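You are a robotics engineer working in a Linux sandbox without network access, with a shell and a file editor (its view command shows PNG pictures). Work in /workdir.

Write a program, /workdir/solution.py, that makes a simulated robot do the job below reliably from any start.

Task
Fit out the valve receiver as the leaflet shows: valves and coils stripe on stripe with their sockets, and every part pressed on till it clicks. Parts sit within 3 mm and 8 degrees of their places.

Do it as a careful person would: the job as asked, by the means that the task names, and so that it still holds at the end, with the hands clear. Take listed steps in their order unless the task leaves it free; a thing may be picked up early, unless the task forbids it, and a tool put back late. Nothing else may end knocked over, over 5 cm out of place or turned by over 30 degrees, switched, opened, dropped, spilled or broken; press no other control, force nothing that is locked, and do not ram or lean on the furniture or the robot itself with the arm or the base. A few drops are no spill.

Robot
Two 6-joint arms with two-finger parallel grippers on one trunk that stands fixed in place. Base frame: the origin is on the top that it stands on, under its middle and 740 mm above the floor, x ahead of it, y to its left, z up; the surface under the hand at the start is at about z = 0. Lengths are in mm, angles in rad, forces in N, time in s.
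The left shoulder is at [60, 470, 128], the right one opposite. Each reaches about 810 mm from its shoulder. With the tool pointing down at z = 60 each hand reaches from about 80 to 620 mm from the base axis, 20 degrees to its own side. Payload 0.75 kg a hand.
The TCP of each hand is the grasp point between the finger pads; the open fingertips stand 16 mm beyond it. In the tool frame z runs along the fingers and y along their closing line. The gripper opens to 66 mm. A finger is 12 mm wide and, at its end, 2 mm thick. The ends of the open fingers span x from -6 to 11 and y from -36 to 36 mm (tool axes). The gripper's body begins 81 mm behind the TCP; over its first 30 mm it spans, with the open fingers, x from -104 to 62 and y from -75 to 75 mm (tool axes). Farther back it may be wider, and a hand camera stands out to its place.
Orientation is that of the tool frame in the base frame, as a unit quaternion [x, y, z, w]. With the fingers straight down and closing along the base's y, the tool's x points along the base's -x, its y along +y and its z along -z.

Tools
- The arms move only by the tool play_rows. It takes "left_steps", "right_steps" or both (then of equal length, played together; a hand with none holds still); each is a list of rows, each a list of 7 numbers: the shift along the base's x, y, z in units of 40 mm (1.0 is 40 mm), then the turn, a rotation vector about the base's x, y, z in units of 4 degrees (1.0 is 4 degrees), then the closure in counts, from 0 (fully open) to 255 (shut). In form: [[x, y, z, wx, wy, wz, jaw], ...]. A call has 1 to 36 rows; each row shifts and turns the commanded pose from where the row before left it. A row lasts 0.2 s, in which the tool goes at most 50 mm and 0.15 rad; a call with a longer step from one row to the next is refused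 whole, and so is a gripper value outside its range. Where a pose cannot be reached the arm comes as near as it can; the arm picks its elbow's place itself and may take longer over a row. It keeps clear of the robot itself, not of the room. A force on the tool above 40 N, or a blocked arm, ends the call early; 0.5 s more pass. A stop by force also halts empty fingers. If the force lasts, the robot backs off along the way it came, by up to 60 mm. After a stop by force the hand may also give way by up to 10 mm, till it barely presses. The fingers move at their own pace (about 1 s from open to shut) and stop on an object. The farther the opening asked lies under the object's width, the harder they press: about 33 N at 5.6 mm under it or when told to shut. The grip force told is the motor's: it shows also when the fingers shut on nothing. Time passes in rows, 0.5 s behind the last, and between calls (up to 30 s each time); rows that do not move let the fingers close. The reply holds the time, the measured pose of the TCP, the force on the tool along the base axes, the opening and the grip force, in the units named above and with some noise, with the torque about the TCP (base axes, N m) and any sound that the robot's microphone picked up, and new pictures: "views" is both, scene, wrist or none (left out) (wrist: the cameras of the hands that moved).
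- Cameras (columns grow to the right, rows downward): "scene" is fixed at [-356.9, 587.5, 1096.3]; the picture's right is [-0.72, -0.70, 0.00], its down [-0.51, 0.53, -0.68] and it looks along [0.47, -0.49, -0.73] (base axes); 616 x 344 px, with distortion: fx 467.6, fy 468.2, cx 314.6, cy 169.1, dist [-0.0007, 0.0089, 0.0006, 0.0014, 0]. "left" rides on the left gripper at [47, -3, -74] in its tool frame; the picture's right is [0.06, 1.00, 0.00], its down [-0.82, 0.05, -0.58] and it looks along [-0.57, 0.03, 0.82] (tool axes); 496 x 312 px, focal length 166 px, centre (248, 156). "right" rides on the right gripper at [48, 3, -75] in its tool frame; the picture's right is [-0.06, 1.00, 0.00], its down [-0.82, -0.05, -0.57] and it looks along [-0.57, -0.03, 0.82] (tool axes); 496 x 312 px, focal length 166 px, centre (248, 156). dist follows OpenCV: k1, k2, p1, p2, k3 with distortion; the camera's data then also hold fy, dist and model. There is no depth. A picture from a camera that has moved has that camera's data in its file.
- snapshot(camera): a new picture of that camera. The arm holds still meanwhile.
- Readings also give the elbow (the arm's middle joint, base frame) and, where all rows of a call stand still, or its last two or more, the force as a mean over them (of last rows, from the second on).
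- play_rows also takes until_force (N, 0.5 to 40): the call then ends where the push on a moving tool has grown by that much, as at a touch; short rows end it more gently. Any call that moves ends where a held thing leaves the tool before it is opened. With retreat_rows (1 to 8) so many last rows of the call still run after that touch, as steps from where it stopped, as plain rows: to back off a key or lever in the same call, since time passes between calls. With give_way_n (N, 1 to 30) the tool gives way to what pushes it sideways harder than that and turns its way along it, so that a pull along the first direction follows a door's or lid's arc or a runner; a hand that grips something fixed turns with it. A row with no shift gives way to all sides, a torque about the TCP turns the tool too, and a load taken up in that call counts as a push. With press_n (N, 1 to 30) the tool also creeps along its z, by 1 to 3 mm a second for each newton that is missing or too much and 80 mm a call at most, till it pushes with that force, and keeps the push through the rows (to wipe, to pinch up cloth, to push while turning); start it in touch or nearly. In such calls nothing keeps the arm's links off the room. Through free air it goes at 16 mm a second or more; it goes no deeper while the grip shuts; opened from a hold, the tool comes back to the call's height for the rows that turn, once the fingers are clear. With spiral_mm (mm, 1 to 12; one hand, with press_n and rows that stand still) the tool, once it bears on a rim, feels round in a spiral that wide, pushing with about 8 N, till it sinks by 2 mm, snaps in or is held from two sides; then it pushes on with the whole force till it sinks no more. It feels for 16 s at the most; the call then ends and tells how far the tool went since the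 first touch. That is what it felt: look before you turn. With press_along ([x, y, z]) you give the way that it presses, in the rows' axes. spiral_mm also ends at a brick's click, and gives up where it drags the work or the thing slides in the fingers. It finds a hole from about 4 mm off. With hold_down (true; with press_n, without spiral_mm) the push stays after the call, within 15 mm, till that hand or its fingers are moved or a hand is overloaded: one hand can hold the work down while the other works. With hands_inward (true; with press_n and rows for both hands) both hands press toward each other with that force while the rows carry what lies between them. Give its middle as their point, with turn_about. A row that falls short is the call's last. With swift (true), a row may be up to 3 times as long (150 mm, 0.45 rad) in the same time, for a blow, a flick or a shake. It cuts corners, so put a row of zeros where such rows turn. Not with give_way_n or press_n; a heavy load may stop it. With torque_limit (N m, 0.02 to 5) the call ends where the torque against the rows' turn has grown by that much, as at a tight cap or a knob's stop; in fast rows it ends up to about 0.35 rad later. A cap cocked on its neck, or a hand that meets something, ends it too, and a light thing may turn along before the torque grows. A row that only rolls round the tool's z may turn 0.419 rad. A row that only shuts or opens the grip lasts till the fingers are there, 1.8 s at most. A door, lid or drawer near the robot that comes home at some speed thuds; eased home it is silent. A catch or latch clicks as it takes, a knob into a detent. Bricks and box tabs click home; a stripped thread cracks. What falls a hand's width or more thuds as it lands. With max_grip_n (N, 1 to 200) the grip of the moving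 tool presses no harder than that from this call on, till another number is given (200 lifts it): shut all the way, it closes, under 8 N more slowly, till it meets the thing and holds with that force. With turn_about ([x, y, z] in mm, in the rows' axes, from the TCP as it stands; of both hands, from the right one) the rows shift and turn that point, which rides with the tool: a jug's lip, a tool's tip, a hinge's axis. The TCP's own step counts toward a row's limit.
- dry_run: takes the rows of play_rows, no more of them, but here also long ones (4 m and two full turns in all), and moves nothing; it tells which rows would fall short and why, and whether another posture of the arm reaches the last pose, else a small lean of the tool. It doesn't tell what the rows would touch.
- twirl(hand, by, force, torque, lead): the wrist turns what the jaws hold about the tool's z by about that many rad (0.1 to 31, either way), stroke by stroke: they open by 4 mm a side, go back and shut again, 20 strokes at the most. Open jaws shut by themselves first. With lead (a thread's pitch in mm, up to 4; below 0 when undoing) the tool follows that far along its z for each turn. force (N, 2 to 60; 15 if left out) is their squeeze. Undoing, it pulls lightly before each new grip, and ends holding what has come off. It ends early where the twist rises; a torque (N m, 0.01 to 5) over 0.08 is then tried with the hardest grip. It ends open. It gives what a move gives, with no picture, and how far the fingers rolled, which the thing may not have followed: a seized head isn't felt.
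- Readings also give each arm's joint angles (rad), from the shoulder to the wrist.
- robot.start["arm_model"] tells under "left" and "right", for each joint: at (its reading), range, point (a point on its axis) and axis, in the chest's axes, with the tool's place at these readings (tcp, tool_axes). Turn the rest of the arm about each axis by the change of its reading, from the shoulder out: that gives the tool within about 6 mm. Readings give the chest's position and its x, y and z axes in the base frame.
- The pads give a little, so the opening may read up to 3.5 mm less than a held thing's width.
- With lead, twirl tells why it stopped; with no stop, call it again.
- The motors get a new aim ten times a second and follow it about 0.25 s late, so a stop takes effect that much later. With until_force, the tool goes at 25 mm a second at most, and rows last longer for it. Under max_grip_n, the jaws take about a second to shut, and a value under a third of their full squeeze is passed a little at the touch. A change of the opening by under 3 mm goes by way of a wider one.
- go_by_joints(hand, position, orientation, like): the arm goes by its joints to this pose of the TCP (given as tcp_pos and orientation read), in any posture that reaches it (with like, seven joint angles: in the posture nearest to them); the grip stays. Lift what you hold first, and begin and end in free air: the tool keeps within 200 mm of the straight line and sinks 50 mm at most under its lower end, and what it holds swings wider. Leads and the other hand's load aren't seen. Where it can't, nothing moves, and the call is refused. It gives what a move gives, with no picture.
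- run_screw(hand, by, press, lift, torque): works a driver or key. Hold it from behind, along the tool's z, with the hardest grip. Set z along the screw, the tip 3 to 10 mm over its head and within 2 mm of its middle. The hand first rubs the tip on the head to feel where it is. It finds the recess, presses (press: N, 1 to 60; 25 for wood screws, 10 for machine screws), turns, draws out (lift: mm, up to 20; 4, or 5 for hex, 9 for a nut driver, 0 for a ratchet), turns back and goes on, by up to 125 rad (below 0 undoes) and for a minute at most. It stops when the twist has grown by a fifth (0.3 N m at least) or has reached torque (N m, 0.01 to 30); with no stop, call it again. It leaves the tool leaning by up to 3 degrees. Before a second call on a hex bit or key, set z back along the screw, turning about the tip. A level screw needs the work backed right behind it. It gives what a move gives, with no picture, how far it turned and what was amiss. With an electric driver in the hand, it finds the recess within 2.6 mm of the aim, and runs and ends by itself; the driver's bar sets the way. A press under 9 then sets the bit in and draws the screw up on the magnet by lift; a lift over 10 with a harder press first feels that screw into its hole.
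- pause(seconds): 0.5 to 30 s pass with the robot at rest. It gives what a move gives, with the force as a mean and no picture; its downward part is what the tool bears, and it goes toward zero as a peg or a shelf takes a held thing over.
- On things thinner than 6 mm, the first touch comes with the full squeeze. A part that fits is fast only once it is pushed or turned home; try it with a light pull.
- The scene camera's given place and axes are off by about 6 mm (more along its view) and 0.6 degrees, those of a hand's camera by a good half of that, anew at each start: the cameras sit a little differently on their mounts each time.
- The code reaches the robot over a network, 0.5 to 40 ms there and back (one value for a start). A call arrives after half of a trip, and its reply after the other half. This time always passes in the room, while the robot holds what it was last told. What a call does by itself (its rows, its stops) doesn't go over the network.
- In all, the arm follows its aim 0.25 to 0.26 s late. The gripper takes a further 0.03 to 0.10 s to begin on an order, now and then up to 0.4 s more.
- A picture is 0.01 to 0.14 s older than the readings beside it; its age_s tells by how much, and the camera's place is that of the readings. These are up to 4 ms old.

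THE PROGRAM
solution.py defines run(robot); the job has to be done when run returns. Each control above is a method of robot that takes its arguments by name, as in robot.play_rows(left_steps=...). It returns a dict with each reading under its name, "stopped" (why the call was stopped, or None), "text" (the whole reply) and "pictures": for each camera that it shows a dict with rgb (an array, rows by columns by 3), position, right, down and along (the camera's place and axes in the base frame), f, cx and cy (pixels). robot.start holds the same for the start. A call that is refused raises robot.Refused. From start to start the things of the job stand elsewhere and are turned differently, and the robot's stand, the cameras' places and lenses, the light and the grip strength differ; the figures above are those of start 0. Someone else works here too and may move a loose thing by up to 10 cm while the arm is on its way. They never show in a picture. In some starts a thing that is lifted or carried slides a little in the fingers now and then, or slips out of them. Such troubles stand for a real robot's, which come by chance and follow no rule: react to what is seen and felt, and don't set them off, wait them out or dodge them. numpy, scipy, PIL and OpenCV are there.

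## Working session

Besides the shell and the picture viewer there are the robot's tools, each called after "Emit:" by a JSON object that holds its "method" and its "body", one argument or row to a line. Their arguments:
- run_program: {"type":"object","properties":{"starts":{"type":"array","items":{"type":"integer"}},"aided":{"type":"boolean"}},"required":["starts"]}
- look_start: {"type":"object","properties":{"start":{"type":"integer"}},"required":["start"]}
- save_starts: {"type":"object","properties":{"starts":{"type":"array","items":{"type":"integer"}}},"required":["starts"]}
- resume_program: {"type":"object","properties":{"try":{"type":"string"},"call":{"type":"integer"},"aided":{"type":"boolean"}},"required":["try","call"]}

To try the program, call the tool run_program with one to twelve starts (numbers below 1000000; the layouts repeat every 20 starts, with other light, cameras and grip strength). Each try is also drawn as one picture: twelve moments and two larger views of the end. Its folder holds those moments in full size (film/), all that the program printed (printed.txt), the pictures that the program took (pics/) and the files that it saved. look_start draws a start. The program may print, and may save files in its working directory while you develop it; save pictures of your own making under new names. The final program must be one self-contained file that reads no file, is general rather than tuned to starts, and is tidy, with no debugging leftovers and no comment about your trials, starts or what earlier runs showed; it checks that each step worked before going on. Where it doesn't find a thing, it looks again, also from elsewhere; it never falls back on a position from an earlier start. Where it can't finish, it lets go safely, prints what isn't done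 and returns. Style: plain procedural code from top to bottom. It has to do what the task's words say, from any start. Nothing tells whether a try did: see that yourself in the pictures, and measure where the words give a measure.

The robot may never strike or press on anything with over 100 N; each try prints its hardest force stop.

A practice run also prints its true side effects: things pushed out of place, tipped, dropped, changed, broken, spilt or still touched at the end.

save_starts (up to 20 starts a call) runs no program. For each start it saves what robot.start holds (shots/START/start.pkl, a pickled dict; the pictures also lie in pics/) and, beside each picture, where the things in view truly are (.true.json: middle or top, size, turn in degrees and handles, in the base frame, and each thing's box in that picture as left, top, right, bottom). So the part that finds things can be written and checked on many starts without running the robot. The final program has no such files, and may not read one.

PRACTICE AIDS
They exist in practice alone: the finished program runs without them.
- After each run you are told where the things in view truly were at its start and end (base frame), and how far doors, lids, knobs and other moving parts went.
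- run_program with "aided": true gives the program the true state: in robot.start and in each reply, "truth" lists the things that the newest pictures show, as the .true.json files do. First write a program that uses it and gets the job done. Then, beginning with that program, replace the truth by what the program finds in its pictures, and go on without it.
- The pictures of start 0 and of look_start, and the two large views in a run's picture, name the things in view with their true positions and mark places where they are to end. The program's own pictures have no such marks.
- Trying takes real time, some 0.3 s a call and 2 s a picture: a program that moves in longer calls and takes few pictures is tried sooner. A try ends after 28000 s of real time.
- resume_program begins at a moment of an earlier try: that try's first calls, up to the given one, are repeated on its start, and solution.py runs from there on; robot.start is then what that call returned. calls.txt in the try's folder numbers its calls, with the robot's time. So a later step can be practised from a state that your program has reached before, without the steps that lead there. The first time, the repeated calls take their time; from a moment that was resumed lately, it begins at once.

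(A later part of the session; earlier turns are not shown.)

```bash
cd /workdir; cat src/40_cameras.py src/43_colours.py
```

```text
# ---------------------------------------------------------------- pictures and edges

FOCAL, CENTRE, WIDTH, HEIGHT = 166.0, np.array([247.5, 155.5]), 496, 312
# straight stretches of the outline of the finger on the +y side, with the finger to their one side
FINGER_RIM = np.array([[[0.4, 0, 15.5], [7.2, 0.1, 15.7]], [[8.9, 3.2, 13.9], [15.3, 15.5, -16.4]],
                       [[24.8, 10.5, -44], [26, 23.4, -44.1]], [[-22, 5.9, -43.4], [-2.1, 0.3, 12.7]],
                       [[10.3, 6.1, -41.9], [8.7, 5.8, -34.9]], [[17.8, 7.4, -51.3], [10.8, 6.8, -43.8]],
                       [[3.5, 7.4, -56.3], [14.9, 7.6, -56.1]]])


def project(camera, points):
    p = (np.asarray(points) - camera[:3, 3]) @ camera[:3, :3]
    return p[..., :2] / np.maximum(p[..., 2:], 1e-3) * FOCAL + CENTRE


def rays_of(camera, pixels):
    return unit(np.concatenate([(pixels - CENTRE) / FOCAL, np.ones(pixels.shape[:-1] + (1,))], -1) @ camera[:3, :3].T)


def log_colour(rgb):
    return np.log(np.asarray(rgb, np.float32) + 20)


def sample(image, pixels):
    flat = np.clip(pixels, -9, 9999).astype(np.float32).reshape(-1, 2)
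    if not len(flat):
        return np.zeros(pixels.shape[:-1] + image.shape[2:], image.dtype)
    grid = np.vstack([flat, np.zeros((-len(flat) % 256, 2), np.float32)]).reshape(-1, 256, 2)
    values = cv2.remap(image, grid, None, cv2.INTER_LINEAR, borderMode=cv2.BORDER_REPLICATE)
    return values.reshape((-1,) + image.shape[2:])[:len(flat)].reshape(pixels.shape[:-1] + image.shape[2:])


def finger_mask(camera_mount, width, margin=2):
    """1 where the picture shows a finger, and along the picture's border."""
    mask = np.zeros((HEIGHT, WIDTH), np.uint8)
    corners = np.array([[(x, y + width / 2, z) for x in (x0, x1) for y in (y0, y1)] for z, x0, x1, y0, y1 in FINGER])
    corners[0, :, 0] += [2, 2, -1, -1]
    corners[1:3, :, 0] += [2, 2, -1, -1]
    for sign in (-1, 1):
        for pair in zip(corners, corners[1:]):
            pixels = np.clip(project(camera_mount, np.vstack(pair) * [1, sign, 1]), -3000, 3000)
            cv2.fillConvexPoly(mask, cv2.convexHull(np.rint(pixels).astype(np.int32)), 1)
    mask = cv2.dilate(mask, np.ones((2 * margin + 1,) * 2))
    mask[:2] = mask[-2:] = mask[:, :2] = mask[:, -2:] = 1
    return mask.astype(np.float32)


def model_edges(own, others, camera, mask, spacing=3.0):
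    """The visible edge points of own, their outward normals in the picture, and what lies inside and outside."""
    origin = camera[:3, 3]
    pieces = [outline(s, origin, spacing / FOCAL) for s in own]
    points, tangents = np.vstack([p[0] for p in pieces]), np.vstack([p[1] for p in pieces])
    owner = np.concatenate([np.full(len(p[0]), i) for i, p in enumerate(pieces)])
    pixels = project(camera, points)
    keep = ((points - origin) @ camera[:3, 2] > 15) & (sample(mask, pixels) < 0.1)
    points, tangents, owner, pixels = points[keep], tangents[keep], owner[keep], pixels[keep]
    normals = unit(project(camera, points + 0.1 * tangents) - pixels)[:, ::-1] * [-1, 1]
    rays = rays_of(camera, np.vstack([pixels, pixels - 0.8 * normals, pixels + 0.8 * normals]))
    depth, index, colour, glassy = (a.reshape((3, len(points)) + a.shape[1:]) for a in cast(own + others, origin, rays))
    clear, shiny = np.array([(s.side is GLASS, s.side is MIRROR) for s in own])[owner].T
    flip, i = np.where(clear, glassy[2], index[2] == owner), np.arange(len(points))
    inner, outer = (1 + flip, i), (2 - flip, i)
    foreign = (index[outer] < 0) | (index[outer] >= len(own))
    stark = np.linalg.norm(log_colour(colour[1]) - log_colour(colour[2]), axis=1) > 0.1
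    keep = np.where(clear, glassy[inner] & ~glassy[outer] & (index[1] == index[2]) & foreign,
                    (index[inner] == owner) & (foreign | stark | shiny & (index[1] != index[2])))
    keep &= depth[0] > np.linalg.norm(points - origin, axis=1) - 1
    edges = dict(points=points, normals=np.where(flip[:, None], -normals, normals), inner=colour[inner],
                 outer=colour[outer], foreign=foreign, clear=clear, shiny=shiny, owner=owner)
    return Record(**{name: values[keep] for name, values in edges.items()})


def find_edges(image, pixels, edges, reach):
    """Offset along each normal to the edge that is most like the expected one, a weight for it, and how well such an
    edge would show there. What lies behind the model is taken from the picture."""
    offsets = np.arange(-reach - 2.5, reach + 2.51, 0.5)
    profile = sample(image, pixels[:, None] + offsets[None, :, None] * edges.normals[:, None])
    logs, behind, offsets = log_colour(profile), profile[:, 8:], offsets[4:-4]
    contrast, change = logs[:, 6:-2] - logs[:, 2:-6], profile[:, 5:-3] - profile[:, 3:-5]
    steps = (np.where(edges.foreign[:, None, None], logs[:, 8:], log_colour(edges.outer)[:, None])
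             - log_colour(np.where(edges.clear[:, None, None], tinted(behind), edges.inner[:, None])))
    steps = np.where(edges.shiny[:, None, None], 0.45 * unit(contrast), steps)
    size, wanted = np.linalg.norm(steps, axis=2), unit(steps)
    along, slope = (contrast * wanted).sum(2), (change * wanted).sum(2)
    fit = along - 0.5 * np.sqrt(np.maximum((contrast ** 2).sum(2) - along ** 2, 0))
    likeness = np.minimum(fit / (0.5 * np.maximum(size, 0.25)), 1.2)
    peak = (slope[:, 1:-1] >= slope[:, :-2]) & (slope[:, 1:-1] > slope[:, 2:])
    score = peak * likeness[:, 1:-1] * np.exp(-(offsets[1:-1] / reach) ** 2)
    i, k = np.arange(len(pixels)), score.argmax(1) + 1
    a, b, c = slope[i, k - 1], slope[i, k], slope[i, k + 1]
    found = offsets[k] + 0.5 * np.clip(0.5 * (a - c) / np.minimum(a - 2 * b + c, -1e-6), -1, 1)
    weight = np.clip(2 * likeness[i, k] - 0.4, 0, 1) * (score.max(1) > 0)
    return found, weight, np.maximum(np.clip(size[:, len(offsets) // 2] / 0.35, 0, 1) ** 2, weight)


def edge_motion(camera, points, normals, pivot):
    """How far each edge point moves along its normal when it is nudged about the pivot."""
    p = (points - camera[:3, 3]) @ camera[:3, :3]
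    slope = np.c_[normals, -(normals * p[:, :2]).sum(1) / p[:, 2]] * FOCAL / p[:, 2:] @ camera[:3, :3].T
    return np.c_[np.cross(points - pivot, slope), slope]


def robust_step(motion, found, weight, reach, stiffness, strain):
    """The step that best explains the edge offsets, against a spring that is already strained."""
    step = np.zeros(motion.shape[1])
    for _ in range(4):
        trust = weight / (1 + ((found - motion @ step) / (0.3 * reach)) ** 2) ** 2
        information = motion.T @ (motion * trust[:, None])
        step = np.linalg.solve(information + stiffness, motion.T @ (trust * found) - stiffness @ strain)
    return step, trust, information


def coarse_turn(image, pixels, edges, reach):
    """The turn of the camera, up to reach degrees, that lays the most model edges on edges of the picture."""
    soft = cv2.GaussianBlur(log_colour(image), (0, 0), 1.2)
    gradient = np.dstack([cv2.Sobel(soft, -1, 1, 0), cv2.Sobel(soft, -1, 0, 1)]) / 8
    some = slice(None, None, len(pixels) // 300 + 1)
    steps, normals = (log_colour(edges.outer) - log_colour(edges.inner))[some], edges.normals[some]
    wanted = (np.c_[steps * normals[:, :1], steps * normals[:, 1:]] / (0.2 * (steps ** 2).sum(1) + 0.004)[:, None])
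    rays = rays_of(np.eye(4), pixels[some])
    pans = np.radians(np.arange(-reach, reach + 0.01, 0.7))
    best = (-1, None)
    for roll in np.radians(np.arange(-reach, reach + 0.01, 1.5)):
        turns = np.array([turn((a, b, roll)) for a in pans for b in pans])
        spots = np.rint(project(np.eye(4), np.einsum("rij,nj->rni", turns, rays))).astype(int)
        seen = gradient[np.clip(spots[..., 1], 0, HEIGHT - 1), np.clip(spots[..., 0], 0, WIDTH - 1)]
        scores = np.clip(np.einsum("rnk,nk->rn", seen, wanted.astype(np.float32)), -0.3, 1).mean(1)
        best = max(best, (scores.max(), turns[scores.argmax()].T), key=lambda pair: pair[0])
    return best[1]


# ---------------------------------------------------------------- calibration

# how far a hand's errors seem to change if the board slides on the table
BOARD_SLIDE = np.diag(np.r_[np.zeros(8), 0.015, 7, 7, np.zeros(7)] ** 2)


def new_hand(side):
    picture = robot.start["pictures"][side]
    camera = pose(turn(turn_vector(np.c_[picture["right"], picture["down"], picture["along"]])), picture["position"])
    spread = np.r_[np.radians([1.0, 1.0, 1.0, 3.0, 2.0, 4.0]), np.radians([0.8, 0.8, 1.0]), [16, 16, 4],
                   np.radians([0.4, 0.4, 0.4]), [4, 3, 4]]
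    hand = Record(side=side, mount=inverse(tool_pose(robot.start, side)) @ camera, errors=np.zeros(18),
                  covariance=np.diag(spread ** 2), slack=np.zeros(6), idle=0.0, jaw=0.0, held=None, grip=np.eye(4))
    calibrate_mount(hand, picture["rgb"])
    return hand


def learn(hand, sensitivity, innovation, noise):
    """One Kalman update of the hand's errors."""
    gain = hand.covariance @ sensitivity.T @ np.linalg.inv(sensitivity @ hand.covariance @ sensitivity.T + noise)
    hand.errors = hand.errors + gain @ innovation
    hand.covariance = (np.eye(18) - gain @ sensitivity) @ hand.covariance


def calibrate_mount(hand, rgb):
    """Finds how the camera sits on the hand from the outline of the open fingers."""
    image = rgb.astype(np.float32)
    along = FINGER_RIM[:, 1] - FINGER_RIM[:, 0]
    points = (FINGER_RIM[:, :1] + np.linspace(0, 1, 12)[:, None] * along[:, None]).reshape(-1, 3)
    points, along = points + [0, FULL_OPENING / 2, 0], np.repeat(along, 12, 0)
    points, along = np.vstack([points, points * [1, -1, 1]]), np.vstack([along, along * [-1, 1, -1]])
    stiffness, fits = np.diag([1e4] * 3 + [0.05] * 3), []
    for start in [(0, 0, 0)] + [tuple(7 * sign * axis) for axis in np.eye(3) for sign in (-1, 1)]:
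        camera = shift(*start) @ hand.mount
        for reach in (20, 14, 9, 6, 4, 2):
            pixels = project(camera, points)
            normals = unit(project(camera, points + 0.01 * along) - pixels)[:, ::-1] * [1, -1]
            edges = Record(normals=normals, inner=0 * normals[:, :1] + BLACK, outer=0 * normals[:, :1] + (85, 85, 85),
                           **dict.fromkeys(("foreign", "clear", "shiny"), np.zeros(len(points), bool)))
            found, weight, _ = find_edges(image, pixels, edges, reach)
            weight = weight * ((pixels > 2) & (pixels < [WIDTH - 3, HEIGHT - 3])).all(1)
            step, trust, information = robust_step(-edge_motion(camera, points, normals, camera[:3, 3]), found,
                                                   weight, reach, stiffness, difference(camera, hand.mount))
            camera = nudged(camera, step)
        fits.append((trust.mean(), camera, information))
    quality, camera, information = max(fits, key=lambda fit: fit[0])
    if quality > 0.35:
        noise = 3 * np.linalg.inv(information + stiffness) + np.diag([0.002] * 3 + [0.3] * 3) ** 2
        learn(hand, np.eye(18)[12:], difference(camera, mount(hand)), noise)


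def fit_camera(view, camera, doubt, others, mask):
    """Lays the receiver's edges on the view's from this pose of its camera on. Returns how well they lie there, the
    pose, and what the fit tells about it."""
    stiffness, reaches = np.linalg.inv(2 * doubt), (3, 2, 1.5)
    edges = model_edges(world.receiver, others, camera, mask)
    if len(edges.points) < 100:
        return 0.0, camera, stiffness
    blur = np.degrees(np.sqrt(np.diag(doubt)[:3].max() + np.diag(doubt)[3:].max() / 200 ** 2))
    if blur > 0.5:
        camera = camera @ pose(coarse_turn(view.image, project(camera, edges.points), edges, min(11, 1 + 2.5 * blur)))
        reaches = (6, 5, 4, 3, 2, 1.5)
    for reach in reaches:
        if reach in (6, 4):
            edges = model_edges(world.receiver, others, camera, mask)
        found, weight, _ = find_edges(view.image, project(camera, edges.points), edges, reach)
        step, trust, information = robust_step(-edge_motion(camera, edges.points, edges.normals, camera[:3, 3]),
                                               found, weight, reach, stiffness, difference(camera, view.camera))
        camera = nudged(camera, step)
    return trust.sum() / max(len(trust), 160), camera, information + stiffness


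def locate_camera(hand, rgb):
    """The view of this picture, with the camera's pose fitted to the receiver; the hand learns from the fit."""
    q = read_joints(hand)
    expected = tool_at(hand, q) @ mount(hand)
    sensitivity = np.stack([difference(tool_at(hand, q, e) @ mount(hand, e), expected) / 1e-4
                            for e in hand.errors + 1e-4 * np.eye(18)], 1)
    scatter = np.diag([0.002] * 3 + [0.6] * 3) ** 2
    doubt = sensitivity @ hand.covariance @ sensitivity.T + scatter
    view = Record(image=rgb.astype(np.float32), camera=expected, hand=hand, joints=q, mount=mount(hand),
                  mask=finger_mask(mount(hand), opening(hand)))
    mask = view.mask.copy()
    if hand.held:
        pixels = project(mount(hand), apply(hand.grip, hand.held.kind.points))
        hull = cv2.convexHull(np.rint(np.clip(pixels, -3000, 3000)).astype(np.int32))
        cv2.fillConvexPoly(mask, hull, 1)
        cv2.polylines(mask, [hull], True, 1, 9)
    shifts = np.vstack([[0, 0, 0], rz(np.radians(np.arange(0, 360, 60))) @ [25, 0, 0]])[:7 if doubt[3, 3] > 100 else 1]
    view.quality, camera, information = max((fit_camera(view, start, doubt, part_solids() + TABLE, mask)
                                             for start in pose(position=shifts) @ expected), key=lambda fit: fit[0])
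    if view.quality < 0.25 and doubt[3, 3] < 10:
        fit = fit_camera(view, expected, doubt + sensitivity @ BOARD_SLIDE @ sensitivity.T, part_solids() + TABLE, mask)
        if fit[0] > 0.42:
            note("BOARD SLID", view.quality, fit[0], difference(fit[1], expected)[3:])
            view.quality, camera, information = fit
            for each in world.hands.values():
                each.covariance = each.covariance + BOARD_SLIDE
    if view.quality > 0.25:
        view.camera = camera
        learn(hand, sensitivity, difference(camera, expected), scatter + 4 * np.linalg.inv(information))
        view.mount = mount(hand)
    return view


def look(hand):
    picture = take_reply(robot.snapshot(camera=hand.side))["pictures"][hand.side]
    view = locate_camera(hand, picture["rgb"])
    set_against(view)
    return view



# ---------------------------------------------------------------- colours

PIXELS = np.stack(np.meshgrid(np.arange(0.5, WIDTH, 2), np.arange(0.5, HEIGHT, 2)), -1)
PALETTE = np.array([BLACK, (66, 68, 68), MIRROR, (140, 36, 32), (28, 85, 42), (140, 108, 25), (30, 44, 100),
                    (75, 36, 28), (75, 36, 12)], np.float32)
VIVID = np.std(log_colour(PALETTE), 1)
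PITCH = 4.0


def unlikeness(image, expected, darkest, brightest, palest, tolerance):
    """How far each pixel is from the expected colour, which may be shaded, lit or paled within these limits."""
    wanted = log_colour(expected * np.clip(image.sum(-1) / expected.sum(-1), darkest, brightest)[..., None])
    logs = log_colour(image)
    tone, wanted_tone = logs - logs.mean(-1, keepdims=True), wanted - wanted.mean(-1, keepdims=True)
    strength = np.clip((tone * wanted_tone).sum(-1) / ((wanted_tone ** 2).sum(-1) + 1e-6), palest, 2 - palest)
    off_tone = ((tone - strength[..., None] * wanted_tone) ** 2).sum(-1)
    return np.log1p(((logs - wanted).mean(-1) ** 2 / 9 + off_tone) / tolerance ** 2)


def set_against(view):
    """Notes in the view how far the fixed things are, its white-balanced picture, and where that shows others."""
    solids = world.receiver + world.fixtures + TABLE
    solids += [s for part in world.parts if part.seated for s in placed(part.pose, part.kind.solids)]
    depth, _, colour, _ = cast(solids, view.camera[:3, 3], rays_of(view.camera, PIXELS).reshape(-1, 3))
    view.depth, expected = (cv2.resize(np.float32(values).reshape(*PIXELS.shape[:2], -1), (WIDTH, HEIGHT))
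                            for values in (np.minimum(depth, 2000), colour))
    image, expected = cv2.GaussianBlur(view.image, (0, 0), 0.6), cv2.GaussianBlur(expected, (0, 0), 1.0)
    ratio = np.log((image + 1) / (expected + 1))[view.mask == 0][::7]
    tones = ratio - ratio.mean(1, keepdims=True)
    plain = np.argsort(np.abs(tones).sum(1) + view.depth[view.mask == 0][::7] / 2000)[:len(tones) // 3]
    view.balanced = image / np.exp(np.median(tones[plain], 0) + np.percentile(ratio[plain].mean(1), 70))
    tolerance = 0.035 + 0.07 * cv2.morphologyEx(log_colour(expected), cv2.MORPH_GRADIENT, np.ones((3, 3))).max(2)
    view.strange = np.min([unlikeness(view.balanced, np.roll(expected, offset, (0, 1)), 0.55, 1.2, 0.9, tolerance)
                           for offset in ((0, 0), (1, 1), (1, -1), (-1, 1), (-1, -1))], 0).clip(0, 3)


def likeness(colours, strange, shade):
    """How much more these colours look like a shade of the palette than like the background."""
    return np.clip(strange - unlikeness(colours, PALETTE[shade], 0.5, 1.9, 0.55, 0.035 + 0.15 * VIVID[shade]), -1.5, 2)


def sight(view, points):
    """Where the view shows these points, and how well."""
    pixels, back = project(view.camera, points), view.camera[:3, 3] - points
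    far = np.linalg.norm(back, axis=-1)
    seen = (1 - sample(view.mask, pixels)) * (sample(view.depth, pixels) > far - 6) * (back @ view.camera[:3, 2] < 0)
    return pixels, np.float32(seen * np.minimum(250 / far, 1.2) ** 2 * np.clip(back[..., 2] / far / 0.3 - 1.3, 0, 1))


def probes(kind, rotation):
    """Points on and round a part that is turned so, from its middle, with a weight and a shade for each."""
    solids = placed(pose(rotation) @ shift(0, 0, -kind.length / 2), kind.solids)
    step = PITCH * (1 + (kind.length > 50))
    places = np.dstack(np.meshgrid(*[np.arange(-80, 81, step)] * 2)).reshape(-1, 2)
    rays = unit(np.c_[places, np.full(len(places), -3000)])
    depth, index, colours, _ = cast(solids, 3000 * UP, rays)
    points, colours = 3000 * UP + rays[index >= 0] * depth[index >= 0, None], colours[index >= 0]
    if rotation[2, 2] > 0.9:
        core = (np.arange(20, kind.length - 10, 5) - kind.length / 2)[:, None] * rotation[:, 2]
        points = np.vstack([points, core])
        colours = np.vstack([colours] + [cast(solids, p + [0, 200, 0], -np.eye(3)[1:2])[2] for p in core])
    shades = np.linalg.norm(log_colour(colours)[:, None] - log_colour(PALETTE), axis=2).argmin(1)
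    weights = (0.3 + VIVID[shades]) / np.sqrt(np.bincount(shades)[shades])
    gaps = np.linalg.norm(places[:, None] - points[:, :2], axis=2)
    ring = np.abs(gaps.min(1) - 5 - 1.3 * step) < step / 2
    nearest = gaps[ring].argmin(1)
    return (np.vstack([points, np.c_[places[ring], points[nearest, 2]]]),
            np.r_[weights / weights.sum(), np.full(len(nearest), -0.9 / len(nearest))], np.r_[shades, shades[nearest]])


def colour_merit(kind, m, views):
    """How much the colours in the views speak for a part of this kind at m."""
    points, weights, shades = probes(kind, m[:3, :3])
    total, seen = np.zeros(len(points)), 0.4
    for view in views:
        pixels, worth = sight(view, points + apply(m, UP * kind.length / 2))
        total += worth * likeness(sample(view.balanced, pixels), sample(view.strange, pixels), shades)
        seen = seen + worth
    return weights @ np.where(weights > 0, total / seen, np.maximum(total / seen, 0))


def pin_sign(m, view):
    """How clearly the view shows a crystal's two pins below m."""
    across = np.arange(-1.5, 1.6, 0.5)[:, None] + [-3, 0, 3]
    points = np.array([[[[(x + dx, 0, z) for z in (2, 4, 6)] for dx in row] for row in across] for x in (-6.2, 6.2)])
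    pixels, worth = sight(view, apply(m, points.reshape(-1, 3)).reshape(points.shape))
    left, middle, right = np.moveaxis(log_colour(sample(view.image, pixels)).mean(-1), 2, 0)
    ridges = np.maximum(np.minimum(middle - left, middle - right), np.minimum(left - middle, right - middle))
    return worth.min() * np.clip(6 * ridges.mean(2).min(0).max(), 0, 1)


def mouth_sign(m, view):
    """How much the foot of a can at m looks open: dull grey, where a closed end would mirror the ground."""
    points = apply(m, rz(np.arange(0, 6.2, 0.4)) @ [10, 0, 0])
    pixels, worth = sight(view, points)
    rays = unit(points - view.camera[:3, 3])
    facing = rays @ m[:3, 2]
    mirrored = cast(world.receiver + TABLE, m[:3, 3], rays - 2 * facing[:, None] * m[:3, 2])[2]
    colours = sample(view.balanced, pixels)
    signs = unlikeness(colours, mirrored, 0.6, 1.1, 0.5, 0.04) - unlikeness(colours, PALETTE[1], 0.6, 1.25, 1, 0.04)
    return np.mean(worth * (facing > 0.35) * signs.clip(-1, 1))
```

```bash
cd /workdir; cat src/45_fitting.py src/57_finding.py
```

```text
# ---------------------------------------------------------------- fitting parts to pictures

def frame_of(view, in_hand):
    return view.camera @ inverse(view.mount) if in_hand else np.eye(4)


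def fit_solids(solids, start, views, others, stiffness, reaches, in_hand=False):
    """Lays the solids' edges on those of the views. Returns their pose and the share of edges found in each view."""
    m = start
    for reach in reaches:
        motions, matches = [], []
        for view in views:
            frame = frame_of(view, in_hand)
            edges = model_edges(placed(frame @ m, solids), others, view.camera, view.mask, 2.0)
            matches.append(find_edges(view.image, project(view.camera, edges.points), edges, reach))
            motions.append(edge_motion(inverse(frame) @ view.camera, apply(inverse(frame), edges.points),
                                       edges.normals, m[:3, 3]))
        found, weight, _ = np.hstack(matches)
        step = robust_step(np.vstack(motions), found, weight, reach, stiffness, difference(m, start))[0]
        m = nudged(m, step)
    return m, np.array([weight @ np.exp(-(found - motion @ step) ** 2) / (showing.sum() + 10)
                        for motion, (found, weight, showing) in zip(motions, matches)])


def fit_part(part, start, views, others, springs, reaches, in_hand=False):
    """Fits the part from the pose start on. springs: how stiffly it is held there, in turn and in place."""
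    kind, middle = part.kind, shift(0, 0, part.kind.length / 2)
    stiffness = np.diag(np.array(springs, float))
    stiffness[:3, :3] += 1e6 * (kind.turn_step < 90) * np.outer(start[:3, 2], start[:3, 2])
    solids = placed(inverse(middle) @ pose(rz(part.stripe)), kind.solids)
    m, shares = fit_solids(solids, start @ middle, views, others, stiffness, reaches, in_hand)
    return m @ inverse(middle), shares


def stripe_seen(part):
    return part.evidence.max() > 0.4


def stripe_signs(part, m, view, others):
    """For each degree round the base of the part at m, how much the view speaks for or against a stripe there."""
    out, origin = rz(np.radians(np.arange(360))) @ [0, -1, 0], view.camera[:3, 3]
    points = apply(m, out * part.kind.stripe + np.array([18.5, 21, 23.5, 26])[:, None, None] * UP)
    rays, pixels = unit(points - origin), project(view.camera, points)
    facing = -((rays @ m[:3, :3]) * out).sum(2)
    solids = others + placed(m, [s for s in part.kind.solids if s.pose[2, 3] > 30])
    before = np.linalg.norm(points - origin, axis=2) - cast(solids, origin, rays.reshape(-1, 3))[0].reshape(4, -1)
    seen = (facing > 0.05) & (sample(view.mask, pixels) < 0.5) & (before < 3) & (rays @ view.camera[:3, 2] > 0)
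    across = unit(pixels[3] - pixels[0])[:, ::-1] * [1, -1]
    width = np.abs(((np.roll(pixels[1], 6, 0) - np.roll(pixels[1], -6, 0)) * across).sum(1))
    gaps = np.array([-1, -0.25, 0, 0.25, 1])[:, None, None, None] * across * (0.5 * width + 1.6)[:, None]
    white = np.log(15 + (sample(view.image, pixels + gaps).min(3) * seen).sum(1) / np.maximum(seen.sum(0), 1))
    ridge, square = white[1:4].mean(0) - white[[0, 4]].max(0) - 0.2, facing[1] / np.clip(facing.max(), 0.25, 0.8)
    worth = np.minimum(width / 1.6, 1) ** 2 * np.clip(seen.sum(0) - 1, 0, 2) / 2
    return worth * np.where(ridge > 0, 1.5 * ridge * np.clip(4 * square - 1, 0, 1),
                            2 * ridge.clip(-0.2) * np.clip(4 * square - 2.4, 0, 1))


def look_for_stripe(part, m, view, others):
    """Gathers what the view tells of the white stripe, and places the stripe where it is seen or may be hidden."""
    angles = np.radians(np.arange(360))
    part.evidence = part.evidence + stripe_signs(part, m, view, others)
    if stripe_seen(part):
        weights = np.maximum(part.evidence - 0.3 * part.evidence.max(), 0)
        weights *= np.abs(wrap(angles - angles[part.evidence.argmax()])) < 0.3
        part.stripe = np.angle(weights @ np.exp(1j * angles))
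    else:
        part.stripe = angles[::15][(np.exp(4 * np.cos(angles[::15, None] - angles)) @ part.evidence).argmax()]


def square_to_stripe(part):
    """Spins the frame of an upright part so that its stripe lies at one of the headings from which it is gripped."""
    degrees = round((np.degrees(part.stripe) + 7.5) % 15 - 7.5) * int(not lies(part.pose))
    part.pose, part.stripe = part.pose @ pose(rz(np.radians(degrees))), part.stripe - np.radians(degrees)
    part.evidence = np.roll(part.evidence, -degrees)


def surroundings(part):
    return world.receiver + TABLE + [s for other in world.parts if other is not part and not other.hand
                               for s in placed(other.pose, other.kind.solids)]


def middle_of(part):
    return apply(part.pose, UP * part.kind.length / 2)


def lies(m):
    return np.abs(m[..., 2, 2]) < 0.6


def judge(part, start, views, reaches, level=False):
    """Fits the resting part to the views from start on; if level, it keeps its height and tilt. Returns its pose, and
    how well edges and colours agree."""
    springs = (1e6, 1e6, 60, 0.03, 0.03, 50) if level else (100, 100, 60, 0.03, 0.03, 0.15)
    m, shares = fit_part(part, start, views, surroundings(part), springs, reaches)
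    return m, shares.sum() / (len(shares) + 0.2) + 0.2 * colour_merit(part.kind, m, views)


def levelled(kind, m):
    """The pose near m in which the part would stand, or a crystal lie, squarely on what is under it; or None."""
    axis, middle = m[:3, 1 if lies(m) else 2], apply(m, UP * kind.length / 2)
    under = 500 - cast(world.receiver + TABLE, np.r_[middle[:2], 500], -UP[None])[0][0]
    sunk = bool(kind.stripe) and min(abs(under - RING_TOP), abs(under - SOCKET_TOP)) < 0.3
    height = under + (kind.lying if lies(m) else kind.length / 2 - sunk * (RING_TOP - RING_FOOT))
    if abs(axis[2]) < 0.95 or abs(middle[2] - height) > 8 or lies(m) and kind.turn_step < 90:
        return None
    rotation = turn(np.cross(axis, UP) * np.sign(axis[2])) @ m[:3, :3]
    return pose(rotation, (*middle[:2], height)) @ shift(0, 0, -kind.length / 2)


def best_fit(part, views, fits):
    """The best of these fits, or a level one near it unless that is clearly worse."""
    m, promise = max(fits, key=lambda fit: fit[1])
    starts = [start for start in (levelled(part.kind, m), levelled(part.kind, part.pose)) if start is not None]
    level = [judge(part, start, views, (6, 4, 3, 2, 1.5), True) for start in starts]
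    return max(level + [(m, promise)], key=lambda fit: fit[1] + 0.07 * (fit[0] is not m))


def wider_fit(part, views, fit):
    """The fit, or a clearly better one with the part cocked to a side, as on a rim, or with a crystal turned round."""
    middle = shift(0, 0, (part.kind.length + part.kind.pins) / 2)
    turns = [turn(fit[0][:3, :3] @ rz(a) @ [0.33, 0, 0]) for a in np.radians(HEADINGS[::4])]
    starts = [raised(pose(rotation @ fit[0][:3, :3], (fit[0] @ middle)[:3, 3]), 5) for rotation in turns]
    if part.kind.turn_step == 90:
        starts += [nudged(fit[0] @ middle, np.r_[0, 0, a, 0, 0, 0]) for a in np.radians(HEADINGS[2::2])]
    fits = [judge(part, start @ inverse(middle), views, (8, 6, 4, 3, 2, 1.5)) for start in starts]
    return max([fit] + fits, key=lambda other: other[1] + 0.08 * (other is fit))


def end_for_end(kind):
    return pose(ry(np.pi), UP * (kind.length + kind.pins))


def tell_ends(part, views, all_views):
    """Weighs what the views tell of which end of a lying part is which, and turns it round if they speak for that."""
    kind, options = part.kind, []
    if not lies(part.pose):
        part.ends = 1.0
        return
    for start in (part.pose, part.pose @ end_for_end(kind)):
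        m, promise = judge(part, start, views, (4, 3, 2, 1.5))
        sign = mouth_sign if kind.pins == 0 else pin_sign if kind.turn_step == 90 else lambda *_: 0
        options.append((promise + 0.2 * sum(sign(m, view) for view in all_views), m, promise))
    margin = part.ends + options[0][0] - options[1][0]
    _, part.pose, part.promise = options[int(margin < 0)]
    part.ends, part.evidence = abs(margin), part.evidence * (margin >= 0)


def see_part(part, view):
    """Refines the pose of a resting part by one more view. Tells whether the view shows it there."""
    m, promise = best_fit(part, [view], [judge(part, part.pose, [view], reaches)
                                         for reaches in ((4, 3, 2, 1.5), (10, 7, 5, 3, 2, 1.5))])
    if 0.15 < promise < (0.62 if part.kind.turn_step == 90 else 0.4):
        m, promise = wider_fit(part, [view], (m, promise))
    note("promise", promise)
    if promise < 0.36:
        return False
    moved = np.linalg.norm(apply(m, UP * part.kind.length / 2) - middle_of(part))
    part.ends *= m[:3, 2] @ part.pose[:3, 2] > 0.9
    part.pose, part.views = m, [view] if moved > 4 else part.views[-2:] + [view]
    part.pose, part.promise = best_fit(part, part.views, [judge(part, m, part.views, (2, 1.5))])
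    if part.ends < 0.4:
        tell_ends(part, [view], [view])
    if part.kind.stripe:
        part.evidence *= moved < (5 if lies(m) else 12)
        look_for_stripe(part, part.pose, view, surroundings(part))
        square_to_stripe(part)
    return True


def swing_shows(hand, view):
    """Whether the view tells how far the held part has swung: not on a crystal's face, nor on a part seen end on."""
    kind = hand.held.kind
    sight_line = unit(apply(hand.grip, UP * kind.length / 2) - view.mount[:3, 3])
    return kind.turn_step < 90 and (abs(sight_line @ hand.grip[:3, 2]) < 0.945 or kind.length < kind.widest)


def fit_grip(hand, start, view):
    """The held part's pose in the tool's frame, fitted from start on, and the share of its edges that the view shows.
    What the view tells little of is held more stiffly."""
    give = 0.02 if hand.held.kind.turn_step < 90 else 6
    springs = (2000, 30 if swing_shows(hand, view) else 6e4, 600, give, 0.3, give)
    m, shares = fit_part(hand.held, start, [view], surroundings(hand.held), springs, (8, 6, 4, 3, 2, 1.5), True)
    return m, shares[0]


def see_grip(hand, view):
    """Finds how the part lies in the fingers, where it may have swung, slid or stayed askew. Tells whether the view
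    shows it."""
    part, fits = hand.held, []
    across = unit(np.cross(hand.grip[:3, 2], [0, 1, 0]))
    for swing, slip, skew in ((0, 0, 0), (0, 7, 0), (0, -7, 0), (0.25, 0, 0), (-0.25, 0, 0), (0, 0, 0.25),
                              (0, 0, -0.25), (0, 14, 0), (0, -14, 0), (0.5, 0, 0), (-0.5, 0, 0)):
        start = shift(*PAD) @ pose(ry(swing) @ turn(skew * across)) @ shift(*-PAD) @ hand.grip @ shift(0, 0, -slip)
        if not swing or swing_shows(hand, view):
            fits.append(fit_grip(hand, start, view))
        if fits[0][1] > 0.58:
            break
    else:
        if part.kind.turn_step == 90:
            starts = [hand.grip @ end_for_end(part.kind)] + [shift(0, 0, out) @ hand.grip for out in (3, 6)]
            fits += [fit_grip(hand, start, view) for start in starts]
    m, share = max(fits, key=lambda fit: fit[1] + (0.05 if part.kind.turn_step < 90 else 0.12) * (fit is fits[0]))
    note("share", share, fits[0][1])
    if share > 0.28:
        hand.grip = m
    if part.kind.stripe:
        part.evidence *= 0.3
        look_for_stripe(part, frame_of(view, True) @ hand.grip, view, surroundings(part))
    return share > 0.28


# ---------------------------------------------------------------- finding the parts

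LEVELS = np.array([4.0, 10, 16, 22, 29, 39, 52, 66, 80, 93, 108])
WORK_AREA, UNKNOWN_HEIGHT = np.array([300, 410]), 120.0


def fused(views, images, points):
    """For each point the weighted mean of what the views' images hold where they show it, and the sum of weights."""
    total, weights = 0, 0
    for view, image in zip(views, images):
        pixels, worth = sight(view, points)
        total, weights = total + sample(image, pixels) * worth[..., None], weights + worth
    return total / (weights[..., None] + 0.4), weights


def floor_between(low, high):
    """A grid of points on the table, the board and the deck, with the board's edge smoothed to a ramp."""
    places = np.dstack(np.meshgrid(*[np.arange(a, b, PITCH) for a, b in zip(low, high)], indexing="ij"))
    heights = height_at(with_solids(np.zeros(MAP_SIZE, np.float32), world.receiver[:2]), places)
    ramped = cv2.GaussianBlur(np.minimum(heights, BOARD_TOP), (0, 0), 2.5)
    return np.dstack([places, np.where(heights > BOARD_TOP, heights, ramped)])


def clutter_depth(views, floor):
    """How deep each point of the floor lies within a wide stretch that is unseen or covered by something unknown."""
    strange, weights = fused(views, [view.strange[..., None] for view in views], floor + 8 * UP)
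    covered = (strange[..., 0] * (weights + 0.4) >= 2.2 * weights) | (weights < 0.05)
    disc = cv2.getStructuringElement(cv2.MORPH_ELLIPSE, (17, 17))
    return cv2.distanceTransform(cv2.morphologyEx(np.uint8(covered), cv2.MORPH_OPEN, disc), cv2.DIST_L2, 3) * PITCH


def colour_volume(views, floor):
    """For each shade of the palette, each level and each point of the floor, how much the views speak for it."""
    def images():
        for view in views:
            yield np.dstack([cv2.dilate(likeness(view.balanced, view.strange, shade), np.ones((1 + 2 * (vivid > 0.2),) * 2))
                             for shade, vivid in enumerate(VIVID)])

    volume = fused(views, images(), floor + LEVELS[:, None, None, None] * UP)[0]
    return np.pad(np.moveaxis(volume, -1, 0), [(0, 0), (0, 0), (20, 20), (20, 20)])


def attitudes(kind):
    """The ways in which a part may rest: its turn, and the height of its middle."""
    spins = rz(np.radians(HEADINGS))
    upright = [(spin, kind.length / 2) for spin in spins[:12 if kind.turn_step == 90 else 1]]
    return upright + [(spin @ rx(np.pi / 2), kind.lying) for spin in spins]


def merit_maps(kind, volume):
    """For each attitude and each point of the floor, how much the colours speak for a part of this kind."""
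    maps = np.zeros((len(attitudes(kind)), *np.subtract(volume.shape[2:], 40)), np.float32)
    for merit, (rotation, height) in zip(maps, attitudes(kind)):
        merit -= 0.4 * (kind.length < 50 and height > 12)
        for point, weight, shade in zip(*probes(kind, rotation)):
            i, j = np.rint(point[:2] / PITCH).astype(int) + 20
            layer = volume[shade, np.abs(LEVELS - height - point[2]).argmin(), i:i + len(merit), j:j + merit.shape[1]]
            merit += weight * (layer if weight > 0 else np.maximum(layer, 0))
    return maps


def best_views(views, point, count):
    worth = [sight(view, point + [[0, 0, 22], [15, 0, 22], [-15, 0, 22], [0, 15, 22], [0, -15, 22]])[1].mean()
             for view in views]
    return [views[i] for i in np.argsort(worth)[::-1][:count] if worth[i] > 0.3 * max(worth)]


def next_guess(kind, merits, floor):
    """A part in the best pose of the merit maps, which is taken out of them."""
    ways = attitudes(kind)
    way, i, j = np.unravel_index(merits.argmax(), merits.shape)
    rotation, height = ways[way]
    part = new_part(kind, pose(rotation, floor[i, j] + UP * height) @ shift(0, 0, -kind.length / 2))
    near = np.linalg.norm(floor - floor[i, j], axis=2) < 0.25 * kind.length + 6
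    for merit, (other, _) in zip(merits, ways):
        merit[near] -= 9 if other[:, 2] @ rotation[:, 2] > 0.4 else 0.12
    return part


def likely_guesses(kind):
    """Parts of this kind in the places that are made for it."""
    places = [(*place, height) for name, place, height in STEPS if name == kind.name]
    places += [(*ring, RING_FOOT) for ring in RINGS if kind.stripe]
    return [new_part(kind, world.board @ pose(rz(-np.pi / 2), place)) for place in places]


def try_guess(part, views):
    part.views = best_views(views, middle_of(part), 5)
    if part.views:
        part.pose, part.promise = judge(part, part.pose, part.views, (6, 4, 3, 2, 1.5))
    if part.promise > 0.35:
        part.pose, part.promise = best_fit(part, part.views, [(part.pose, part.promise)])


def overlapping(part, others):
    """Whether the part would be within one of the others; a can may stand over a seated valve."""
    others = [other for other in others if not (part.kind.pins == 0 and other.seated and other.kind.stripe)]
    axis = apply(part.pose, np.linspace(0.25, 0.85, 4)[:, None] * part.kind.length * UP)
    return distance([s for other in others for s in placed(other.pose, other.kind.hull)], axis).min() < 3


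def pick_out(wanted, views, floor):
    """The likeliest part for each of the wanted kinds, the large ones first; they keep off the parts already known."""
    volume, crowded, found = colour_volume(views, floor), clutter_depth(views, floor) > 8, []
    for narrowest, widest in ((31, 99), (25, 31), (0, 25)):
        missing = [name for name in wanted if narrowest < KINDS[name].widest + 9 * (KINDS[name].length > 50) <= widest]
        known, guesses = [part for part in world.parts + found if not part.hand], []
        taken = with_solids(cv2.dilate(world.heights, np.ones((7, 7))),
                            [s for part in known for s in placed(raised(part.pose, 30), part.kind.hull)])
        for name in dict.fromkeys(missing):
            merits = merit_maps(KINDS[name], volume)
            merits[:, crowded | (height_at(taken, floor) > floor[..., 2] + 22)] = -9
            guesses += [next_guess(KINDS[name], merits, floor) for _ in range(10 + 6 * missing.count(name))]
            guesses += [part for part in likely_guesses(KINDS[name]) if not overlapping(part, known)]
        for part in guesses:
            try_guess(part, views)
        for name in dict.fromkeys(missing):
            best = sorted((part for part in guesses if part.kind.name == name), key=lambda guess: -guess.promise)
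            for part in best[:3] if best[missing.count(name) - 1].promise < 0.66 else ():
                if part.promise > 0.15:
                    part.pose, part.promise = wider_fit(part, part.views, (part.pose, part.promise))
        for part in sorted(guesses, key=lambda guess: -guess.promise):
            if part.kind.name in missing and part.views and not overlapping(part, known):
                missing.remove(part.kind.name)
                known.append(part)
                found.append(part)
                tell_ends(part, part.views, views)
    return found


def wary_terrain():
    """The terrain for travel while parts may stand anywhere."""
    ground = terrain()
    ground[..., 1:] = np.maximum(ground[..., 1:], UNKNOWN_HEIGHT)
    return ground


def survey(low, high, count, taken=()):
    """This many more views of the table between these corners."""
    ground = wary_terrain()
    points = table_points(ground, low, high, np.sqrt(np.prod(high - low) / 450))
    points[::5, 2] += 60
    return look_over(ground, points, count, list(taken))


def look_closer(parts, taken):
    """More views of these parts, and into the ends of those that are cans."""
    ends = np.array([apply(part.pose, UP * height) for part in parts for height in (0, part.kind.length)])
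    facing = [sign * part.pose[:3, 2] if part.kind.pins == 0 and lies(part.pose) else UP
              for part in parts for sign in (-1, 1)]
    return look_over(wary_terrain(), ends + 3 * np.array(facing), min(len(parts) + 1, 6), taken, np.array(facing))


def take_in(views, low, high):
    """Adds the missing parts that the views show between these corners, looking again where they leave a doubt."""
    floor = floor_between(low, high)
    for enough in (0.62, 0.56, 0.5, 0.42):
        found = pick_out(world.missing, views, floor)
        note("picked", [(p.kind.name, middle_of(p), p.promise, p.ends) for p in found])
        for part in found:
            if part.promise > enough and part.ends > enough - 0.47:
                world.parts.append(part)
                world.missing.remove(part.kind.name)
                for view in part.views if part.kind.stripe else ():
                    look_for_stripe(part, part.pose, view, surroundings(part))
        doubtful = [part for part in found if part.promise > 0.35 and not any(part is known for known in world.parts)]
        if not world.missing or enough < 0.45:
            return
        views = views + (look_closer(doubtful, views) if doubtful else [])
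        if sum(part.promise > 0.5 for part in doubtful) < len(world.missing):
            views = views + survey(low, high, 2, views)


def work_area():
    return world.board[:2, 3] - WORK_AREA, world.board[:2, 3] + WORK_AREA


def search_everywhere():
    take_in(survey(*work_area(), 16), *work_area())


def find_lost():
    """Looks for each part that was not where it should be: first near there, then everywhere."""
    for part in [part for part in world.parts if part.lost]:
        world.parts = [other for other in world.parts if other is not part]
        others, place, known = world.missing, middle_of(part), len(world.parts)
        note("LOST", part.kind.name, place)
        world.missing = [part.kind.name]
        take_in(survey(place[:2] - 140, place[:2] + 140, 5), place[:2] - 150, place[:2] + 150)
        if world.missing:
            search_everywhere()
        for found in world.parts[known:]:
            if np.linalg.norm(middle_of(found) - place) < 10:
                found.trusted, found.failures = True, part.failures
        world.missing += others
```

```bash
cd /workdir/dev; cat nd.py | head -30; ls ../runs | tail -30; python3 nd.py 025_start66 405 470 | cut -c1-170 | head -90
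```

```text
# detailed notes merged with replies. usage: nd.py run from to [r]
import sys,glob,numpy as np
from nv import lines
from vw import seq
run=sys.argv[1];a,b=map(int,sys.argv[2:4]);R={r[0]:r for r in seq(glob.glob(f'/workdir/runs/{run}*/replies.pkl')[0])} if len(sys.argv)>4 else {}
L=lines(run)
for n in range(a,b+1):
    if n in R and R[n][1]=='play_rows':
        _,_,by,k,r=R[n];h='left' if 'left_steps' in k else 'right';rows=k[h+'_steps']
        print(' ',n,by,len(rows),np.round(rows[:,:3].sum(0)*40,1),'->',np.array(r[h+'_tcp_pos']),'F',np.array(r[h+'_ft_force']),'w',r[h+'_gripper_width'],'g',r[h+'_grasp_force'])
    for m,t,s in L:
        if int(m)==n and not(R and s[:5] in('lower','promi')): print(n,s[:170])
021_start46
021_start47
021_start48
021_start49
021_start50
021_start63
022_start51
022_start52
022_start53
022_start54
022_start55
022_start56
023_start57
023_start58
023_start59
023_start69
023_start70
023_start72
024_start61
024_start62
024_start64
024_start65
024_start78
024_start79
025_start60
025_start66
025_start67
025_start68
025_start81
025_start83
405    true held [-0.5 0.0 0.9] -90.00 3
405 share 0.54 0.54
405 grip 0.42 33.10 [17.5 -0.1 31.8] [-0.65 0.00 -0.76] stripe 2.00 120.31
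405 line up (368,-49,96 h14 l40 r0) True
406 swoop [1.7 -0.7 7.3] [0.0 -0.2 -0.4] 1.80
407 swoop [-0.9 1.1 2.8] [0.0 -0.2 0.1] 2.60
408 swoop [0.1 -0.1 4.2] [-0.2 0.1 -0.1] 1.90
409 lower [0.2 -0.4 13.1] 0.10
410 lower [1.1 0.2 9.2] -0.30
411 lower [1.1 0.3 3.3] 0.10
412 !! play_rows None snap
412 push [-0.6 -0.1 -4.5] [-0.3 -0.0 -0.2] 5.70
414 opened [-0.1 -0.3 -1.5] True
417 promise 0.47
417 left [-0.6 0.2 0.1] [0.1 0.0 -0.0]
417 early 0 0
417 STEP 7 black metal valve
417 choice black metal valve 3.47 right (482,-373,35 h116 l31 r0) 19.53
419 promise 0.51
419 seen [-1.1 3.9 -4.9] [-4.0 -1.8 1.0] stripe 1.55 15.19 1.00
421 promise 0.54
421 seen [-0.1 -2.3 -0.2] [3.2 1.5 1.0] stripe 2.25 15.04 1.00
421 pick open 65.00 pose [479.8 -369.1 -5.2] [-0.01 0.01 1.00]
422 swoop [1.1 -0.8 19.4] [-0.5 -1.7 -0.2] 2.60
423 swoop [-0.0 -0.7 4.4] [-0.0 -0.2 -0.1] 3.20
424 lower [0.3 -0.3 0.4] -1.20
425 shut 29.70 expected 30.30
426 lift [-6.6 0.7 6.5] -7.40
428    true held [1.3 -1.7 5.5] 14.00 0
428 share 0.56 0.44
428 grip 0.32 29.70 [15.9 -0.4 26.2] [-0.54 -0.00 -0.84] stripe 1.69 14.38
428 target 7.08 True [370.0 -118.0 61.0] [0.00 0.00 1.00]
430    true held [-1.2 -0.1 0.3] -89.00 2
430 share 0.74 0.74
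430 grip 0.33 29.70 [16.3 0.0 25.9] [-0.55 -0.01 -0.83] stripe 1.84 14.96
430 line up (368,-118,91 h14 l33 r0) True
431 swoop [-0.2 -0.4 7.2] [-0.5 -0.0 -0.2] 2.10
432 lower [0.4 -0.6 16.0] 0.40
433 lower [-0.1 -0.3 11.3] 1.70
434 lower [-0.1 -0.4 4.9] 0.10
435 lower [-0.0 -0.5 2.0] 3.50
436 push [0.4 0.2 -0.2] [0.1 -0.3 -0.2] 8.10
437 push [0.4 0.3 -0.1] [0.0 -0.1 -0.3] 14.00
439 opened [0.9 -0.3 2.2] False
442 push [0.3 -0.7 0.2] [0.1 -0.1 -0.8] 1.70
443 push [0.6 -0.4 0.2] [0.1 0.0 -0.7] 6.30
444 push [0.6 -0.4 0.1] [0.3 -0.2 -0.6] 9.90
445 push [0.3 -0.6 0.1] [0.2 0.2 -0.7] 11.60
446 push [0.5 -0.5 0.2] [-0.0 0.0 -0.4] 15.40
448 opened [-0.5 -0.9 2.3] False
451 push [0.2 0.1 1.1] [0.1 0.1 -0.5] -3.00
452 push [0.1 -0.1 -0.2] [-0.2 0.2 -0.1] -1.40
453 push [-0.1 -0.3 -0.7] [-0.2 0.2 -0.2] -0.40
454 !! play_rows None snap
454 push [-0.0 -0.4 -1.1] [-0.1 0.2 -0.2] 2.40
455 !! play_rows None pop
455 opened [-2.6 -1.0 2.2] False
458 lift [-1.7 -0.7 9.1] -9.20
460    true held [-0.9 0.6 1.6] -90.00 5
460 share 0.78 0.78
460 grip 0.36 29.90 [9.8 -0.1 30.2] [-0.52 -0.00 -0.85] stripe 1.70 14.46
460 line up (362,-119,91 h15 l31 r0) True
461 swoop [2.5 5.4 24.4] [2.1 -1.0 -0.2] 2.00
462 swoop [-0.2 -0.5 4.8] [-0.1 -0.2 -0.1] 2.10
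463 lower [-0.5 -1.3 13.2] 0.20
464 lower [0.0 -0.5 8.2] 0.40
465 lower [0.5 -0.5 2.4] 1.00
466 push [0.0 0.3 -1.4] [-0.1 -0.1 -0.3] 7.50
467 push [0.1 0.3 -1.6] [0.2 0.0 -0.7] 12.40
469 opened [0.0 -0.4 0.6] False
```

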